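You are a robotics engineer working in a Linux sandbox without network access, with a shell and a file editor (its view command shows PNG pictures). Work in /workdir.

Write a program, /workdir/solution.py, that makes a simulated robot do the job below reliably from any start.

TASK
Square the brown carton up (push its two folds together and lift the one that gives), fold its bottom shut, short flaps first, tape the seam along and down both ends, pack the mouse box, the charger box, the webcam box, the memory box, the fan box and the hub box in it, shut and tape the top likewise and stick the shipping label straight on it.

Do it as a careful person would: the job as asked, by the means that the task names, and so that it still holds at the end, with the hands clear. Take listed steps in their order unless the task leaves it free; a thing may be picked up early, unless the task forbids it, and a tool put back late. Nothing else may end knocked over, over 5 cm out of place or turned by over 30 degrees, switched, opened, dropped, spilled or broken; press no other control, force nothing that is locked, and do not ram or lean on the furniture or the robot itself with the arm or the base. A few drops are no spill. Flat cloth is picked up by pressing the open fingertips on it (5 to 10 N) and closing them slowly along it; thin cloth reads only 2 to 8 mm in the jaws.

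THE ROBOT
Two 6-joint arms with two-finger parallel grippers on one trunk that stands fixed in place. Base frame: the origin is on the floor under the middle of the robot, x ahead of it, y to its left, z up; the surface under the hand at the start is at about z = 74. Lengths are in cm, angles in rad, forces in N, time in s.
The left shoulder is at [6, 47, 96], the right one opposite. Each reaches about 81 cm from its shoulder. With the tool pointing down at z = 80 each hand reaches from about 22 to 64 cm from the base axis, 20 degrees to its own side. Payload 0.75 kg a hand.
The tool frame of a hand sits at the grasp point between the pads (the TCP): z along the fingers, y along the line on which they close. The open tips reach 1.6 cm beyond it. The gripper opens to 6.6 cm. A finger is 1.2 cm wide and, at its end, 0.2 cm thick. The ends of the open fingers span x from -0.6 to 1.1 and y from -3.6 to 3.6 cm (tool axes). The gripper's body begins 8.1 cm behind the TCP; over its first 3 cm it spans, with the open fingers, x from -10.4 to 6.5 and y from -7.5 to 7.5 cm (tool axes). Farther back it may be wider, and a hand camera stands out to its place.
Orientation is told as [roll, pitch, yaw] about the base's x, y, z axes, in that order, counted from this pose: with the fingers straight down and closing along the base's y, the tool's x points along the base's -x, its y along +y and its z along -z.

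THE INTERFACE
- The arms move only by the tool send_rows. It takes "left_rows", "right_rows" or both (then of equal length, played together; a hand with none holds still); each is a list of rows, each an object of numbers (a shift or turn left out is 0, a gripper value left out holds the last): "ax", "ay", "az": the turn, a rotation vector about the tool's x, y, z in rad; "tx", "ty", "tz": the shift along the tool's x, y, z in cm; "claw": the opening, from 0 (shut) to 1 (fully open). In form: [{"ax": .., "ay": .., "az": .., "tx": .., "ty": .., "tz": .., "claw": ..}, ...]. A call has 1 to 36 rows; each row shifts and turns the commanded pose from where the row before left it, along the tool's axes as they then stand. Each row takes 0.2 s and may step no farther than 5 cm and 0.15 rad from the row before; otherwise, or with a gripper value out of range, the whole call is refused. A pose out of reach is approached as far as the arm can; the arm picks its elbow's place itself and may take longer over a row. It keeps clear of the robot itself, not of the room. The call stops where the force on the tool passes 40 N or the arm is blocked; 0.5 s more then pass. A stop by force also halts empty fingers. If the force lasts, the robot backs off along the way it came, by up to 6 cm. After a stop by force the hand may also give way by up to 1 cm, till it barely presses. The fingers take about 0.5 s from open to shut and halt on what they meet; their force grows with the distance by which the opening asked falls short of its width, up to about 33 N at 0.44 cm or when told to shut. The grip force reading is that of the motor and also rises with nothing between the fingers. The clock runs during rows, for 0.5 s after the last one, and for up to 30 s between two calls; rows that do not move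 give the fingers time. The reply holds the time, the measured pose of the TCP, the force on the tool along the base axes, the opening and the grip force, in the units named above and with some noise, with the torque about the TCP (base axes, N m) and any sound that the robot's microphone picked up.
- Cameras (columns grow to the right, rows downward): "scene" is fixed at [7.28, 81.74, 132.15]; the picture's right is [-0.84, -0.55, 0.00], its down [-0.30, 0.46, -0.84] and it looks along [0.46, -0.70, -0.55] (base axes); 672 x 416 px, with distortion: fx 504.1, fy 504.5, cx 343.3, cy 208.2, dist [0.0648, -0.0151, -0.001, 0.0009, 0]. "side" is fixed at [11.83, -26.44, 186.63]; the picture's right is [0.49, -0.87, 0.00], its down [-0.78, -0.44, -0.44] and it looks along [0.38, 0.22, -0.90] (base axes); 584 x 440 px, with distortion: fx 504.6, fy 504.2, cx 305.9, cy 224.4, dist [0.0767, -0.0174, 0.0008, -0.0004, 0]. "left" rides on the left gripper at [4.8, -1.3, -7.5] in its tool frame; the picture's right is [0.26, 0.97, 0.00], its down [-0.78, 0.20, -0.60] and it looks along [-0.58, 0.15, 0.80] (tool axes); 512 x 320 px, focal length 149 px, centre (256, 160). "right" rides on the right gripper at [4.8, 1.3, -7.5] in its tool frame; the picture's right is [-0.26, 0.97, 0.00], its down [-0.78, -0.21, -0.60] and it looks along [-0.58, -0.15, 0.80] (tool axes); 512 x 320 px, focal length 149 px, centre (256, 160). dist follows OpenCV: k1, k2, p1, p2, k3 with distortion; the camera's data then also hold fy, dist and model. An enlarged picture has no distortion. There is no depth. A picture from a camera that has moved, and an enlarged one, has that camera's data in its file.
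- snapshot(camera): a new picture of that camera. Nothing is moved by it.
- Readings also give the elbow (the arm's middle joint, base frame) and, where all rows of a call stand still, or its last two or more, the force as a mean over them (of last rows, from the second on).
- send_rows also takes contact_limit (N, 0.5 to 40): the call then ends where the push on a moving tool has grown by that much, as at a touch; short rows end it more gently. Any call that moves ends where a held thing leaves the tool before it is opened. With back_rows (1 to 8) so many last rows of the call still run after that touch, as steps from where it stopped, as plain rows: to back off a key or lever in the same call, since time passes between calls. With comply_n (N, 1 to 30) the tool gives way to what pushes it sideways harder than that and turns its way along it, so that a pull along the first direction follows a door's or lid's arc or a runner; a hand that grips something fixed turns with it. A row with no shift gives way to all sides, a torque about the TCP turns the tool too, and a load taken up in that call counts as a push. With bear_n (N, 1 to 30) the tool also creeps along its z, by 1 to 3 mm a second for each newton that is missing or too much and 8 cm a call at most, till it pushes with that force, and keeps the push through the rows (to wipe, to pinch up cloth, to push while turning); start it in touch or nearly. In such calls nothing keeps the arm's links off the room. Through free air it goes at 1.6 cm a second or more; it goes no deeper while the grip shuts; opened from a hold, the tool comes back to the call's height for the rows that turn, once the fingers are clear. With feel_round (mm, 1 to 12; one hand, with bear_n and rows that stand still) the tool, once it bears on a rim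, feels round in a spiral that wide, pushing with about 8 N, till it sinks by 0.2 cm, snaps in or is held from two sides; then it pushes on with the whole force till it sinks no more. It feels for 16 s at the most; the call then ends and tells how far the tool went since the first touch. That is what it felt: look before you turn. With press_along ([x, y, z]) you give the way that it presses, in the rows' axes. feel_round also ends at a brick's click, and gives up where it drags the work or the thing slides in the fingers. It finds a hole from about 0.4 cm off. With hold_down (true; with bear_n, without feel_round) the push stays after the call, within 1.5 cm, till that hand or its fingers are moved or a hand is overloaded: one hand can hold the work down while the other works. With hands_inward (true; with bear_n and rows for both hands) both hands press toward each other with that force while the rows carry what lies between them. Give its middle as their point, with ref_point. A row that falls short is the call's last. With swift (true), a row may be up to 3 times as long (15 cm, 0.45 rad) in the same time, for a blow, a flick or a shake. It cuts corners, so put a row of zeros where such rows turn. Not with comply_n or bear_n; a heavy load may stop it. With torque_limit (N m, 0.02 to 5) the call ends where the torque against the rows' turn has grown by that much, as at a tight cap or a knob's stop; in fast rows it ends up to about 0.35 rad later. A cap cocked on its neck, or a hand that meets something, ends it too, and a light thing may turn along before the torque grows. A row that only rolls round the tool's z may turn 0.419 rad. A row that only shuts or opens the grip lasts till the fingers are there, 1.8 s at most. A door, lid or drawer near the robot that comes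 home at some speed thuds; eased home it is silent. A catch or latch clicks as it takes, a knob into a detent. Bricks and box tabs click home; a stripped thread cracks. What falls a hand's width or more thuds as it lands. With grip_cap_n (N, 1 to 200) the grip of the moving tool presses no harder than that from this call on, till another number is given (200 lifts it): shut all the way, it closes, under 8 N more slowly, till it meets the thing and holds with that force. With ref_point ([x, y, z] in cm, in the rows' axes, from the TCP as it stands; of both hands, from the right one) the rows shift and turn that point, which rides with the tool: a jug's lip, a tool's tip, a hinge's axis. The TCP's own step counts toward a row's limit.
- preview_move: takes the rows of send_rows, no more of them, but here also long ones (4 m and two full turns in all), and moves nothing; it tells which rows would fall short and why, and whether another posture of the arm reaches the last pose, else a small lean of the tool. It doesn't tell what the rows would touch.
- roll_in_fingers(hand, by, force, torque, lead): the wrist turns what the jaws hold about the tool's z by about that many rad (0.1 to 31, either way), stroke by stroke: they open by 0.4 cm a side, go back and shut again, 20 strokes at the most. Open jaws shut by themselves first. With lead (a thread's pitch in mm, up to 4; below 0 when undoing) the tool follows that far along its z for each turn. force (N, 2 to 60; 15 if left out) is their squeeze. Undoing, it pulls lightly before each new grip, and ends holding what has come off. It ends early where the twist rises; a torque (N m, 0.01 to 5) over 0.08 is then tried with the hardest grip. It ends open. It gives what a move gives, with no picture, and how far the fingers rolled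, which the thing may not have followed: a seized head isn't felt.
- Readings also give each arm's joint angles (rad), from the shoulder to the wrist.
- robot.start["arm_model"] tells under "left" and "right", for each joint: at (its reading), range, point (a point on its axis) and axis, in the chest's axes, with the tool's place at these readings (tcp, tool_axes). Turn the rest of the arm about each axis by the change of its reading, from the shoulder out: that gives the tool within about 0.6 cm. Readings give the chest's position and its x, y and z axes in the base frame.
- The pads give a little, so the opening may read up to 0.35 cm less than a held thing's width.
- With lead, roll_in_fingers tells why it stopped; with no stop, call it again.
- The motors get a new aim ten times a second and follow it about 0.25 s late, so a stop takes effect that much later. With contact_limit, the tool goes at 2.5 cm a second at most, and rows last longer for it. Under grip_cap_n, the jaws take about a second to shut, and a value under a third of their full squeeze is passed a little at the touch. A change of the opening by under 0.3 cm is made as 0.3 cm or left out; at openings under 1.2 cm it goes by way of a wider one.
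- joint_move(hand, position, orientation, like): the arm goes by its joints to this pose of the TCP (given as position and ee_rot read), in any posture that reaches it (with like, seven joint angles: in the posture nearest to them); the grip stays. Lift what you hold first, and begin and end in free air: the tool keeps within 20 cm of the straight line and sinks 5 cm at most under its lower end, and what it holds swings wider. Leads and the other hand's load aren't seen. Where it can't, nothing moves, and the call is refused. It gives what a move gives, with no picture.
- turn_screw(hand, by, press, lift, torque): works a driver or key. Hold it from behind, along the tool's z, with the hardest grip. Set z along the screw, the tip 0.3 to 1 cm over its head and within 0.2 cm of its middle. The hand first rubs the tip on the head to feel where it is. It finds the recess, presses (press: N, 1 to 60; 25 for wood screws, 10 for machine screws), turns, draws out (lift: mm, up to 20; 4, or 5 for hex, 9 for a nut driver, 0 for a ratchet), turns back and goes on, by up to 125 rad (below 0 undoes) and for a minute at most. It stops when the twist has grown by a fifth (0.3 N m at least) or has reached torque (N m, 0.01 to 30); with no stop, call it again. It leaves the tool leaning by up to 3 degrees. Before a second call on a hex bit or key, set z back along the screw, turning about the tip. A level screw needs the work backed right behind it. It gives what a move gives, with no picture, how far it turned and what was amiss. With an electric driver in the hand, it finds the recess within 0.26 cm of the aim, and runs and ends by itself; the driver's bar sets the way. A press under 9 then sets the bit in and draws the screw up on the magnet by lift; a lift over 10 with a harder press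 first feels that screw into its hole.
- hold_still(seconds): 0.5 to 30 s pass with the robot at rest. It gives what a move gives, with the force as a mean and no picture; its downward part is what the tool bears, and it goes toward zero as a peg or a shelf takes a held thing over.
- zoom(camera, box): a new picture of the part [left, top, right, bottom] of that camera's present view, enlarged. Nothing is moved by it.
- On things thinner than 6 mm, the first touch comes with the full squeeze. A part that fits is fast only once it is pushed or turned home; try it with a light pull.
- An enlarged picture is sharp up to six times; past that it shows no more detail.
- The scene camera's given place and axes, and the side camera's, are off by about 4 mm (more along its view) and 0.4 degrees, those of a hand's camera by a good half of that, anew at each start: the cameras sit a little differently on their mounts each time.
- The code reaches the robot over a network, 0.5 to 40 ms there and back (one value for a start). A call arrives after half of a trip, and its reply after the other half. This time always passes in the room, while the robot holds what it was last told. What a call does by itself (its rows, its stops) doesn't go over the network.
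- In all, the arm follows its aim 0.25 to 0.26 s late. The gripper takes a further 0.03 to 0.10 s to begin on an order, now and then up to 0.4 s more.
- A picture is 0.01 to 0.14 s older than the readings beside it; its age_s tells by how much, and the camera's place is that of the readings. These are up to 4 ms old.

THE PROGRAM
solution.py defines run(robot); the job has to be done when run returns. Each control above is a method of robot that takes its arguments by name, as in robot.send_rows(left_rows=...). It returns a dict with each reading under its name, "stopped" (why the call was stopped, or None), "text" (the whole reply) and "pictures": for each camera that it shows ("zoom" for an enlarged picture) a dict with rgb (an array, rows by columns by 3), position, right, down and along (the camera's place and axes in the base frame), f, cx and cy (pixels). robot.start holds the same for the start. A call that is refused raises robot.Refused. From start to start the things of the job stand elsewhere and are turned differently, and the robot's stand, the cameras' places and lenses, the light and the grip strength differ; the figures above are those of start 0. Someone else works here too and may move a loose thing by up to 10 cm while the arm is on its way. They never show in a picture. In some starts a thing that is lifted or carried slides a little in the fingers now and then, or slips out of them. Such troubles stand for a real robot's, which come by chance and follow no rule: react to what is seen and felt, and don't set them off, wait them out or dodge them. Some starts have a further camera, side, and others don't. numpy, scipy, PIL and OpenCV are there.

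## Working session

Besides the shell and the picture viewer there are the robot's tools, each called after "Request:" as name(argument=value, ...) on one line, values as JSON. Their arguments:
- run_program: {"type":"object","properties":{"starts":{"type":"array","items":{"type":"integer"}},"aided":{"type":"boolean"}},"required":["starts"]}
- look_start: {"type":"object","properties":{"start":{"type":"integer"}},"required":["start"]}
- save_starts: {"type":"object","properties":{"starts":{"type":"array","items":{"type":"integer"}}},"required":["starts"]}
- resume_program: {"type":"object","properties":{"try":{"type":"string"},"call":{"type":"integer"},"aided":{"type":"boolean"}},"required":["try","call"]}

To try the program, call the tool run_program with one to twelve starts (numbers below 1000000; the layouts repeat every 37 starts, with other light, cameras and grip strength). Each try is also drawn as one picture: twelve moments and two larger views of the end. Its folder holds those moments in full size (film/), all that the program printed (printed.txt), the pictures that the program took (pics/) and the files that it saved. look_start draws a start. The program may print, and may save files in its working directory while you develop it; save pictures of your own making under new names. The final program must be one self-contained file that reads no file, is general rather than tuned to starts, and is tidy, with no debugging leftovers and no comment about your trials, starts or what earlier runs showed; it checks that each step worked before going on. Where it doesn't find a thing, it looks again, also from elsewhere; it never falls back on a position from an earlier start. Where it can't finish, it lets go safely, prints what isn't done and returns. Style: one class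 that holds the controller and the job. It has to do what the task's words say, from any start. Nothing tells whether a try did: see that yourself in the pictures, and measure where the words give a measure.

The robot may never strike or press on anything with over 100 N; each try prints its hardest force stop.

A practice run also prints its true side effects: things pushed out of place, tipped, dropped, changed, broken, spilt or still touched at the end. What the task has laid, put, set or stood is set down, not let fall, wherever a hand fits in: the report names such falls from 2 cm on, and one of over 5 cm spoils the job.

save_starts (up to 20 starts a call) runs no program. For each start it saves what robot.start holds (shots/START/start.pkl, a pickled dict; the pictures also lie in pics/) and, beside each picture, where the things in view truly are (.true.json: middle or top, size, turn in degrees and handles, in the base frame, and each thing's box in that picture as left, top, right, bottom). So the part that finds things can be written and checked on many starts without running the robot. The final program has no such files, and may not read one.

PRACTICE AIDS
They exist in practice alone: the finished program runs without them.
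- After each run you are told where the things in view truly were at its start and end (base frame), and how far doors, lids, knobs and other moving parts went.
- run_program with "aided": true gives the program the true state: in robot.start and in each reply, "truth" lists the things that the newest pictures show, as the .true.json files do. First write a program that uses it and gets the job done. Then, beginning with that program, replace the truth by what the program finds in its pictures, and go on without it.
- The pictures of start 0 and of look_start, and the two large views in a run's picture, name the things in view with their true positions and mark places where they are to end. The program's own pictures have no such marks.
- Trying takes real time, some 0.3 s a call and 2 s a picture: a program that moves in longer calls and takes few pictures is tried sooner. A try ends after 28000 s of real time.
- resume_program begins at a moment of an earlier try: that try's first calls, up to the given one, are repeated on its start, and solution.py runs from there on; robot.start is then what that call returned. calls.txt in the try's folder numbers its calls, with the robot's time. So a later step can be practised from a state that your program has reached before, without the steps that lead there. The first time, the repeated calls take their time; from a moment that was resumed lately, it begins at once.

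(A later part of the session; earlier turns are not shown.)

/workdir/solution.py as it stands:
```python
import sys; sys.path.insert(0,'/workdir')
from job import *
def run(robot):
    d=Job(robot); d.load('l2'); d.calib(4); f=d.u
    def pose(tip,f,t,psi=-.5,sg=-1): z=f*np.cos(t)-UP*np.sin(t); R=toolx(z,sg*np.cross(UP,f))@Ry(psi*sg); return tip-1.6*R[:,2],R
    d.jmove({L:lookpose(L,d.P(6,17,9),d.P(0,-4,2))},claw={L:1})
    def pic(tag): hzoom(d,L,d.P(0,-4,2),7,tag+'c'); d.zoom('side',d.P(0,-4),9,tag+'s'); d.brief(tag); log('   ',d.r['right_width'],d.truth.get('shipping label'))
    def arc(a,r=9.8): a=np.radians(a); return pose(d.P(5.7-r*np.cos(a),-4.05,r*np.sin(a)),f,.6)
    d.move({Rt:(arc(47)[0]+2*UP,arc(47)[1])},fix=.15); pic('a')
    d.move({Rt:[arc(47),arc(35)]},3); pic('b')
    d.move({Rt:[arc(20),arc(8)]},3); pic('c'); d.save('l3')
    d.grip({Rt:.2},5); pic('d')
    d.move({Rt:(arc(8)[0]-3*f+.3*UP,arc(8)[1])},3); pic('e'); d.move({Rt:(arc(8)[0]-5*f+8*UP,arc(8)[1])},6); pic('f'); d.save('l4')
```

View /workdir/v/m.png

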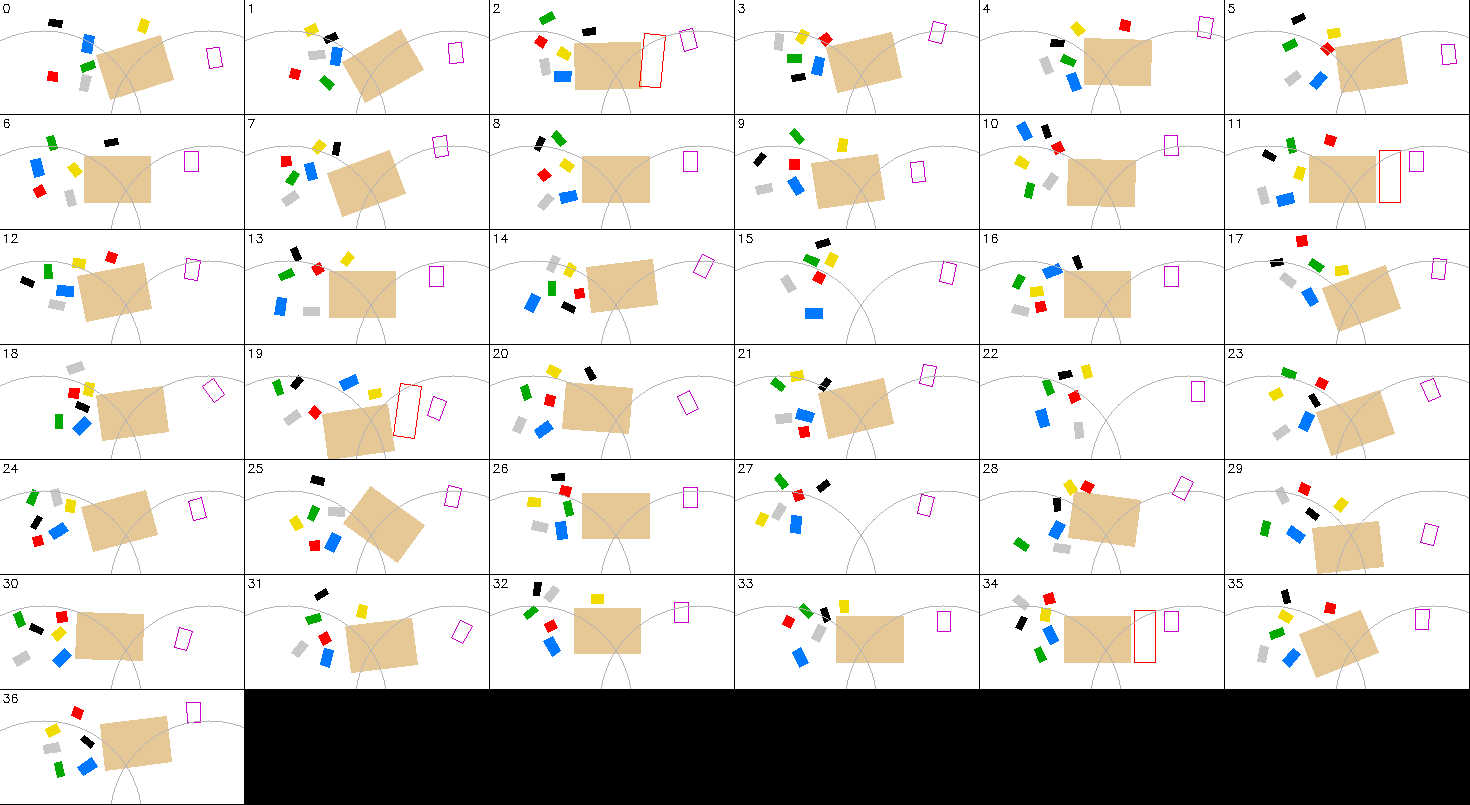

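```bash
cd /workdir && for r in 013 014 016 017 028; do cut -c1-150 runs/${r}_start4/log.txt; done; cat runs/03[6789]_start4/solution.py | head -60
```

```text
24 n 47 l e[1.1 0.8 1. ] F[-6 15 13] | r e[ 0.6 -1.7 -0.5] F[ -3 -19  -1] [44.8, 2.0, 74.2] -93.0 0 ktf=0 kw=168 lbf=0 ltf=0 lw=12 rbf=-0 rw=12
23.5 n 48 l e[1.1 0.8 1. ] F[-4 15 13] | r e[ 0.9 -2.1 -0.6] F[ -2 -21  -1] [44.9, 2.1, 74.2] -93.0 0 ktf=0 kw=167 fbf=0 lbf=0 ltf=0 lw=13 rw=13
23 n 49 l e[1.3 1.  1. ] F[-4 18 11] | r e[ 0.9 -2.4 -0.7] F[ -2 -23  -1] [45.0, 2.3, 74.2] -94.0 0 ktf=0 kw=167 fbf=0 lbf=0 ltf=0 lw=13 rw=13
22.5 n 50 l e[1.4 1.2 1. ] F[-4 18 12] | r e[ 1.1 -2.6 -0.7] F[ -3 -26   0] [45.1, 2.5, 74.2] -94.0 0 ktf=0 kw=166 fbf=0 lbf=0 ltf=0 lw=14 rw=14
22 n 51 l e[1.5 1.3 1. ] F[-4 20 14] | r e[ 1.3 -2.9 -0.5] F[ -3 -28   1] [45.2, 2.6, 74.2] -93.0 0 ktf=0 kw=165 fbf=0 lbf=0 ltf=0 lw=15 rw=15
21.5 n 52 l e[1.6 1.4 1. ] F[-2 19 13] | r e[ 1.5 -3.3 -0.5] F[ -3 -29   1] [45.3, 2.7, 74.2] -93.0 0 ktf=0 kw=164 fbf=0 lbf=0 ltf=0 lw=16 rw=16
21 n 53 l e[1.6 1.5 1. ] F[-2 20 13] | r e[ 1.8 -3.7 -0.5] F[ -4 -30   2] [45.5, 2.8, 74.2] -93.0 0 ktf=0 kw=163 fbf=0 lbf=0 ltf=0 lw=17 rw=17
SAVED c call 54
25 n 55 l e[1.7 1.8 0.2] F[ 6 13  1] | r e[ 0.5 -1.3  0. ] F[  4 -13   2] [45.5, 3.0, 74.2] -94.0 0 ktf=0 kw=153 lbf=0 ltf=0 lw=27 rtf=-0 rw=27
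35 n 56 l e[1.7 1.8 0.2] F[ 5 12  1] | r e[ 0.3 -0.9 -0.1] F[ 3 -9  1] [45.4, 2.9, 74.2] -93.0 0 kw=145 lbf=0 ltf=0 lw=35 rbf=-0 rtf=-0 rw=35
45 n 57 l e[1.6 1.7 0.4] F[ 6 12  0] | r e[ 0.6 -0.8  0.3] F[-1 -9  2] [45.4, 2.8, 74.2] -93.0 0 kw=135 lbf=0 ltf=0 lw=45 rbf=-0 rtf=-0 rw=45
55 n 58 l e[1.3 1.3 0.5] F[9 6 3] | r e[ 0.6 -0.6  0.6] F[-1 -7  4] [45.1, 2.3, 74.2] -93.0 0 kw=125 lbf=0 ltf=0 lw=55 rbf=-0 rtf=-0 rw=55
rel n 59 l e[1.2 1.2 0.5] F[5 5 1] | r e[ 0.4 -0.7  0.4] F[  1 -11   8] [45.0, 2.5, 74.2] -92.0 0 kw=149 lbf=0 ltf=0 lw=31 rbf=-0 rtf=-0 rw=31
60 n 60 l e[1.2 1.4 0.2] F[ 0 11  0] | r e[ 0.4 -0.6  0.5] F[-2 -7  2] [45.1, 2.3, 74.2] -93.0 0 ktf=0 kw=121 lbf=0 ltf=0 lw=59 rtf=-0 rw=59
70 n 61 l e[0.9 1.1 0.2] F[6 7 1] | r e[ 0.5 -0.2  1.1] F[-6 -8  9] [45.0, 1.5, 74.2] -93.0 0 kw=107 lbf=0 ltf=0 lw=73 rbf=-0 rtf=-0 rw=73
80 n 62 l e[0.5 0.6 0.3] F[2 4 2] | r e[ 0.3 -0.   1.1] F[-4 -5  7] [45.4, 0.4, 74.2] -96.0 0 kw=95 lbf=0 ltf=0 lw=85 rbf=-0 rtf=-0 rw=85
90 n 63 l e[0.3 0.1 0.6] F[2 3 5] | r e[ 0.  -0.1  0.4] F[-5 -5  2] [45.0, -0.8, 74.2] -96.0 0 kw=82 lbf=0 ltf=0 lw=98 rbf=-0 rtf=-0 rw=98
rel n 65 l e[0.3 0.1 0.6] F[2 0 7] | r e[-0.4  0.1 -0.2] F[ 5  2 -4] [45.2, 0.6, 74.2] -96.0 0 kw=127 lbf=0 ltf=0 lw=53 rbf=-0 rtf=-0 rw=53
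 n 67 l e[0.3 0.1 0.6] F[2 0 7] | r e[-0.4 -0.1 -0.3] F[ 3  1 -4] [45.2, 0.6, 74.2] -96.0 0 kw=128 lbf=0 ltf=0 lw=52 rbf=-0 rtf=-0 rw=52
SAVED d call 67
 n 71 l e[ 0.1 -0.1  0. ] F[-1  4  3] | r e[-0.4 -0.1 -0.1] F[ 3  1 -2] [45.2, 0.8, 74.2] -96.0 0 ktf=0 kw=128 fbf=0 lbf=0 rbf=-0 rtf=-0 rw=52
 n 72 l e[ 0.2 -0.3  0.5] F[-1  5  7] | r e[-0.4 -0.1 -0.1] F[ 2  0 -4] [45.2, 0.8, 74.2] -96.0 0 ktf=0 kw=128 fbf=-0 lbf=0 rbf=-0 rtf=-0 rw=52
rel n 73 l e[ 0.3 -0.4  0.6] F[-1  3  7] | r e[-0.3  0.3  0.3] F[1 1 2] [45.2, 0.8, 74.2] -96.0 0 kw=146 fbf=-0 lbf=0 lw=34 rbf=-0 rtf=-0 rw=34
90 n 75 l e[ 0.3 -0.4  0.5] F[0 3 6] | r e[-0.1 -0.1  0.2] F[-5 -4  2] [45.2, 0.8, 74.2] -96.0 0 kbf=0 kw=92 fbf=-0 lbf=0 rbf=-0 rtf=-0 rw=88
rel n 77 l e[ 0.3 -0.5  0.6] F[0 2 6] | r e[-0.3  0.1  0.1] F[0 1 1] [45.2, 0.8, 74.2] -96.0 0 kw=140 fbf=-0 lbf=0 lw=40 rbf=-0 rtf=-0 rw=40
 n 78 l e[ 0.3 -0.5  0.5] F[0 1 6] | r e[-0.4  0.1 -0. ] F[0 1 2] [45.2, 0.8, 74.2] -96.0 0 kw=141 fbf=-0 lbf=0 lw=39 rbf=-0 rtf=-0 rw=39
110 n 79 l e[ 0.3 -0.5  0.6] F[0 1 6] | r e[ 0.1 -0.1  0.2] F[-5 -4  2] [45.2, 0.8, 74.2] -96.0 0 kbf=0 kw=74 fbf=-0 lbf=0 rbf=-0 rtf=-0 rw=106
rel n 81 l e[ 0.2 -0.6  0.6] F[0 1 6] | r e[-0.3  0.1  0. ] F[1 0 2] [45.2, 0.8, 74.2] -96.0 0 kw=137 fbf=-0 lbf=0 lw=43 rbf=-0 rtf=-0 rw=43
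 n 82 l e[ 0.2 -0.6  0.5] F[-1  1  6] | r e[-0.3  0.1  0. ] F[0 0 2] [45.2, 0.8, 74.2] -96.0 0 kw=137 fbf=-0 lbf=0 lw=43 rbf=-0 rtf=-0 rw=43
125 n 83 l e[ 0.2 -0.6  0.5] F[1 0 5] | r e[ 0.2 -0.1  0.3] F[-4 -5  3] [45.2, 0.8, 74.2] -96.0 0 kbf=0 kw=59 fbf=-0 ftf=0 rbf=-0 rtf=-0 rw=121
rel n 86 l e[ 0.2 -0.6  0.5] F[0 1 6] | r e[-0.3  0.2  0.2] F[2 1 2] [45.2, 0.8, 74.2] -96.0 0 kbf=0 fbf=-0 lbf=0 lw=57 rbf=-0 rtf=-0 rw=57
 n 87 l e[ 0.2 -0.6  0.5] F[0 1 6] | r e[-0.4  0.1  0. ] F[0 0 2] [45.2, 0.8, 74.2] -96.0 0 kbf=0 fbf=-0 lbf=0 lw=57 rbf=-0 rtf=-0 rw=57
SAVED e call 87
wait n 89 l e[ 0.2 -0.6  0.5] F[0 0 7] | r e[0.2 0.  0.2] F[-5 -4  3] [45.2, 0.8, 74.2] -96.0 0 kbf=0 kw=59 fbf=-0 ftf=0 rbf=-0 rtf=-0 rw=121
rel n 90 l e[ 0.2 -0.6  0.5] F[0 1 6] | r e[-0.3  0.2  0. ] F[2 0 2] [45.2, 0.8, 74.2] -96.0 0 kbf=0 fbf=-0 lbf=0 lw=65 rbf=-0 rtf=-0 rw=65
wait n 92 l e[ 0.3 -0.6  0.5] F[0 1 7] | r e[0.1 0.1 0.2] F[-2 -3  2] [45.2, 0.8, 74.2] -96.0 0 kbf=0 kw=59 fbf=-0 ftf=0 rbf=-0 rtf=-0 rw=121
rel n 93 l e[ 0.3 -0.6  0.5] F[ 1 -1  6] | r e[-0.2  0.2  0.1] F[2 0 1] [45.2, 0.8, 74.2] -96.0 0 kbf=0 fbf=-0 lbf=0 lw=71 rbf=-0 rtf=-0 rw=71
wait n 95 l e[ 0.3 -0.6  0.5] F[0 0 6] | r e[0.1 0.2 0. ] F[ 0 -1  2] [45.2, 0.8, 74.2] -96.0 0 kbf=0 kw=58 fbf=-0 ftf=0 rbf=-0 rtf=-0 rw=122
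rel n 96 l e[ 0.3 -0.6  0.5] F[0 0 6] | r e[-0.3  0.2  0.1] F[1 1 2] [45.2, 0.8, 74.2] -96.0 0 kbf=0 fbf=-0 lbf=0 lw=72 rbf=-0 rtf=-0 rw=72
wait n 98 l e[ 0.3 -0.6  0.5] F[0 0 7] | r e[-0.   0.2  0. ] F[-1 -2  1] [45.2, 0.8, 74.2] -96.0 0 kbf=0 kw=91 fbf=-0 lbf=0 rbf=-0 rtf=-0 rw=89
rel n 99 l e[ 0.3 -0.6  0.5] F[0 0 6] | r e[-0.2  0.1  0. ] F[1 0 2] [45.2, 0.8, 74.2] -96.0 0 kbf=0 fbf=-0 lbf=0 lw=72 rbf=-0 rtf=-0 rw=72
wait n 101 l e[ 0.3 -0.6  0.5] F[-1 -1  6] | r e[ 0.2 -0.1  0.5] F[-6 -8  6] [45.3, 0.9, 74.2] -95.0 0 kbf=-1 kw=45 fbf=-0 ftf=0 rbf=-0 rtf=-0 rw=135
rel n 102 l e[ 0.3 -0.6  0.5] F[0 0 6] | r e[-0.2  0.1 -0.1] F[2 0 1] [45.3, 0.9, 74.2] -95.0 0 kbf=-1 fbf=-0 lbf=1 lw=86 rbf=-0 rtf=-0 rw=86
wait n 103 l e[ 0.3 -0.6  0.5] F[0 0 6] | r e[-0.4 -0.2 -0.6] F[0 0 2] [45.3, 0.9, 74.2] -95.0 0 kbf=-1 fbf=-0 lbf=1 lw=86 rbf=-0 rtf=-0 rw=86
SAVED f call 103
up n 105 l e[ 1.8 -0.2 -0.5] F[ 1  2 -4] | r e[-0.  -0.  -0.3] F[ 0  2 -4] [45.3, 0.9, 74.2] -95.0 0 kbf=-1 kw=94 fbf=-0 lbf=1 lw=86 rbf=-0 rtf=-0 rw=
[ 1.47  0.34  1.98 -1.93  1.2   0.81]
a n 110 l e[ 1.5 -0.2 -0.1] F[ 2 -2  1] | r e[-0.   0.   0.1] F[-2 -5  2] [45.3, 0.9, 74.2] -95.0 0 kbf=-1 ktf=0 kw=94 fbf=-0 lbf=1 lw=86 rbf=-0 rw=86
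b n 112 l e[ 1.4 -0.1 -0.1] F[ 2 -1  0] | r e[0.1 0.4 1.1] F[-1 -2  8] [45.3, 0.9, 74.2] -95.0 0 kbf=2 ktf=0 kw=93 fbf=0 lbf=1 lw=87 rbf=-0 rw=87
c n 114 l e[ 1.4 -0.1 -0.1] F[ 2 -1  0] | r e[ 0.  -0.2 -1. ] F[ 1  6 -5] [43.9, 0.8, 76.3] -95.0 5 kbf=1 kw=95 fbf=0 lbf=1 lw=85 rbf=-0 rw=85
d n 116 l e[ 1.4 -0.1 -0.1] F[ 2 -1  1] | r e[-0.1 -0.1 -0.3] F[-6 -4 -3] [34.2, -5.7, 94.1] -106.0 90 kbf=-2 kw=95 fbf=0 lbf=1 lw=85 rbf=-0 rw=85
e n 118 l e[ 1.4 -0.1 -0.1] F[ 2 -1  0] | r e[-0.1 -0.3 -0.5] F[2 0 2] [34.4, -5.6, 90.1] -107.0 90 kbf=-2 kw=95 fbf=0 lbf=1 lw=85 rbf=-0 rw=85
SAVED s0 call 118
f n 121 l e[ 1.4 -0.1 -0.1] F[ 3 -1  0] | r e[-0.  -0.1 -0.6] F[ 0  1 -4] [34.3, -4.3, 87.1] -108.0 90 kbf=-1 kw=96 fbf=0 lbf=1 lw=84 rbf=0 rw=84
SAVED s1 call 121
[('', [34.3, -4.3, 87.1], None), ('inside', None, None), ('back bottom flap', [49.3, -11.0, 96.3], [49.2, -11.0, 92.2]), ('right bottom flap', [38.2, 
import sys; sys.path.insert(0,'/workdir')
from dev import *
def run(robot):
    d=Dev(robot); d.load('s1'); d.calib(4)
    for h in H: d.bias[h]*=0
    yaw=np.radians(-108); u=V(np.cos(yaw),np.sin(yaw),0); v=np.cross(UP,u); c=V(49.2,-11,91.8)-7.85*v; S={L:-1,Rt:1}
    def pic(tag): d.zoom('side',c,20,tag); d.brief(tag)
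    def pose(h,a,r=5,out=0,up=0,side=0):
        o=S[h]*u; a=np.radians(a); side=5
        z=unit(-UP-o*.45+v*.35); R=toolx(z,-v)
        tip=c+o*(10.9+out)+r*(UP*np.cos(a)-o*np.sin(a))+.5*(o*np.cos(a)+UP*np.sin(a))+up*UP+side*v
        return tip-1.5*z,R
    def pinch(h,back=0):
        o=S[h]*u; z=-UP*np.cos(.6)-o*np.sin(.6); return c+7.85*v+o*4+6.7*UP-back*z,toolx(z,-o)
    VERB.append(1)
    d.jmove({Rt:pinch(Rt,8),L:pose(L,0,out=3,up=10)},claw={L:0,Rt:.7}); log(d.qd)
    d.move({Rt:pinch(Rt),L:pose(L,0,6.5,out=2,side=5)},fix=.2); d.grip({Rt:0},5); pic('a'); d.save('t0')
    for a in (20,50):
        d.move({L:pose(L,a,6,side=5)},6); pic('b%d'%a)
    d.move({L:[pose(L,60,6,side=2),pose(L,90)]},6); pic('b90'); d.save('t1')
    d.move({L:[pose(L,60),pose(L,25)]},6); pic('c')
    d.move({L:[pose(L,a) for a in (60,90,115,135)]},6); pic('d')
    d.grip({L:0},20); d.brief('held')
    d.move({L:[pose(L,a) for a in (110,80,50)]},6); pic('e')
    d.grip({L:0},20); d.brief('later'); d.save('t2')
import sys; sys.path.insert(0,'/workdir')
from dev import *
def run(robot):
    d=Dev(robot); d.load('s1'); d.calib(4)
    for h in H: d.bias[h]*=0
    yaw=np.radians(-108); u=V(np.cos(yaw),np.sin(yaw),0); v=np.cross(UP,u); c=V(49.2,-11,91.8)-7.85*v; S={L:-1,Rt:1}
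    def pic(tag): d.zoom('side',c,20,tag); d.brief(tag)
    def pose(h,a,r=5,out=0,up=0,side=0):
        o=S[h]*u; a=np.radians(a); side=5
        z=unit(-UP-o*.45+v*.35); R=toolx(z,-v)
        tip=c+o*(10.9+out)+r*(UP*np.cos(a)-o*np.sin(a))+.5*(o*np.cos(a)+UP*np.sin(a))+up*UP+side*v
        return tip-1.5*z,R
    def pinch(h,back=0):
        o=S[h]*u; z=-UP*np.cos(.6)-o*np.sin(.6); return c+7.85*v+o*4+6.7*UP-back*z,toolx(z,-o)
    VERB.append(1)
    d.jmove({Rt:pinch(Rt,8),L:pose(L,0,out=3,up=10)},claw={L:0,Rt:.7}); log(d.qd)
    log(d.r['text'],[k for k in d.r], d.qm(L),d.qm(Rt))
import sys; sys.path.insert(0,'/workdir')
from dev import *
def run(robot):
    d=Dev(robot); d.load('s1'); d.calib(4)
    yaw=np.radians(-108); u=V(np.cos(yaw),np.sin(yaw),0); v=np.cross(UP,u); c=V(49.2,-11,91.8)-7.85*v; S={L:-1,Rt:1}
    def pic(tag): d.zoom('side',c,20,tag); d.brief(tag)
    def pose(h,a,r=5,out=0,up=0,side=5):
        o=S[h]*u; a=np.radians(a); z=unit(-UP-o*.45+v*.35); R=toolx(z,-v)
        tip=c+o*(10.9+out)+r*(UP*np.cos(a)-o*np.sin(a))+.5*(o*np.cos(a)+UP*np.sin(a))+up*UP+side*v
        return tip-1.5*z,R
    def pinch(h,back=0,up=0):
        o=S[h]*u; z=-UP*np.cos(.6)-o*np.sin(.6); return c+7.85*v+o*4+(6.7+up)*UP-back*z,toolx(z,-o)
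    d.jmove({Rt:pinch(Rt,8)},claw={Rt:.7}); d.move({Rt:pinch(Rt)},fix=.2); d.grip({Rt:0},5); d.move({Rt:pinch(Rt,0,2)},8)
    yaw=np.radians(-95); u=V(np.cos(yaw),np.sin(yaw),0); v=np.cross(UP,u); c=V(39.5,-3,91.8)
    d.move({Rt:[pinch(Rt,0,2),pinch(Rt)]},8)
    d.jmove({L:pose(L,0,out=3,up=10)},claw={L:0}); log(d.qd); VERB.append(1)
    d.move({L:pose(L,0,6.5,out=2)},fix=.2); pic('a'); d.save('t0')
    for a in (20,50):
```

```bash
cd /workdir
cat runs/031_start0/solution.py | head -40; cut -c1-170 runs/031_start0/log.txt | head -40; cat runs/031_start0/printed.txt | head; sed -n 1,12p runs/031_start0/calls.txt | cut -c1-200
```

```text
import sys; sys.path.insert(0,'/workdir')
from dev import *
def run(robot):
    d=Dev(robot); d.init_cams(); k=d.k[L]
    T={t['name']:t for t in robot.start['truth']}
    names=[n for n in('hub box','memory box','charger box','webcam box','mouse box') if n in T and k.ok(k.ik(V(*T[n]['centre'])+12*UP,R0))]
    n=names[0]; t=T[n]; c=V(*t['centre']); log(t)
    yaw=np.radians(t['yaw']); yaw=wrap(2*(yaw+np.pi/2*(t['size'][0]<t['size'][1])))/2; R=Rz(yaw)@R0
    d.jmove({L:(c+12*UP,R),Rt:(V(30,-50,110),R0)},fix=.2); d.snap('side'); d.move({L:(c+max(0,75.9-c[2])*UP,R)},8,fix=.2); d.grip({L:0},5); log(d.r['left_width'])
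    out=[]; rng=np.random.default_rng(0)
    d.move({L:(c+12*UP,R)}); d.jmove({L:(V(38,35,105),R0)})
    while len(out)<70:
        q=d.qd[L]+rng.normal(size=6)*[.4,.3,.4,.9,.7,1.4]
        if not k.ok(q,.1): continue
        F=[k.frames(d.qd[L]+(q-d.qd[L])*f) for f in np.linspace(0,1,12)]
        if not all(P[2]>92 and 22<P[0]<58 and -5<P[1]<70 and pt[3][2]>96 and pt[3][0]>20 and pt[2][2]>105 and R[2,2]<.3 for P,R,ax,pt in F): continue
        d.jmove({L:q}); t={t['name']:t for t in d.r['truth']}.get(n)
        out.append((d.qm(L),q,t,d.r['left_force'],d.r['left_torque']))
    pickle.dump(out,open('cal.pkl','wb')); log(np.array([o[0] for o in out]).min(0),np.array([o[0] for o in out]).max(0))
{'name': 'memory box', 'centre': [42.1, 21.8, 75.0], 'size': [4.2, 8.0, 2.0], 'yaw': -161.0, 'tilt': 0, 'foot_top_z': [74.0, 76.0]}
4.03
[-2.13 -0.66  0.94 -3.06 -1.83 -3.06] [0.96 0.76 2.69 1.5  1.15 3.06]
1 3.4 s send_rows
2 4.3 s send_rows
3 5.2 s send_rows
4 6.1 s send_rows
5 7.0 s send_rows
6 7.0 s snapshot
7 9.0 s send_rows
8 9.9 s send_rows
9 11.6 s send_rows
10 12.9 s send_rows
11 15.5 s send_rows
12 17.2 s send_rows
```

```bash
cd /workdir; ls; wc -l *.py
```

```text
__pycache__
an1.py
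an1b.py
an2.py
an3.py
an4.py
an5.py
cal.py
cal2.py
cal3.py
camerr.py
des2.py
design.py
dev.py
dry.py
gg.py
grasp.py
job.py
kin.py
lay.py
lg
lib0.py
log.txt
m.py
mkx.py
mont.py
ortho.py
pics
reach.py
runs
s_flap.py
s_tape.py
s_turn.py
shots
solution.py
st
start0
t1.py
tr.py
tr2.py
v
   27 an1.py
    8 an1b.py
   27 an2.py
   21 an3.py
   10 an4.py
   25 an5.py
   45 cal.py
   58 cal2.py
   59 cal3.py
   28 camerr.py
   23 des2.py
   38 design.py
  145 dev.py
   26 dry.py
    9 gg.py
   48 grasp.py
  184 job.py
   50 kin.py
   19 lay.py
    9 lib0.py
   12 m.py
    8 mkx.py
   12 mont.py
   20 ortho.py
   13 reach.py
   17 s_flap.py
   24 s_tape.py
   23 s_turn.py
   13 solution.py
   12 t1.py
   14 tr.py
   13 tr2.py
 1040 total
```

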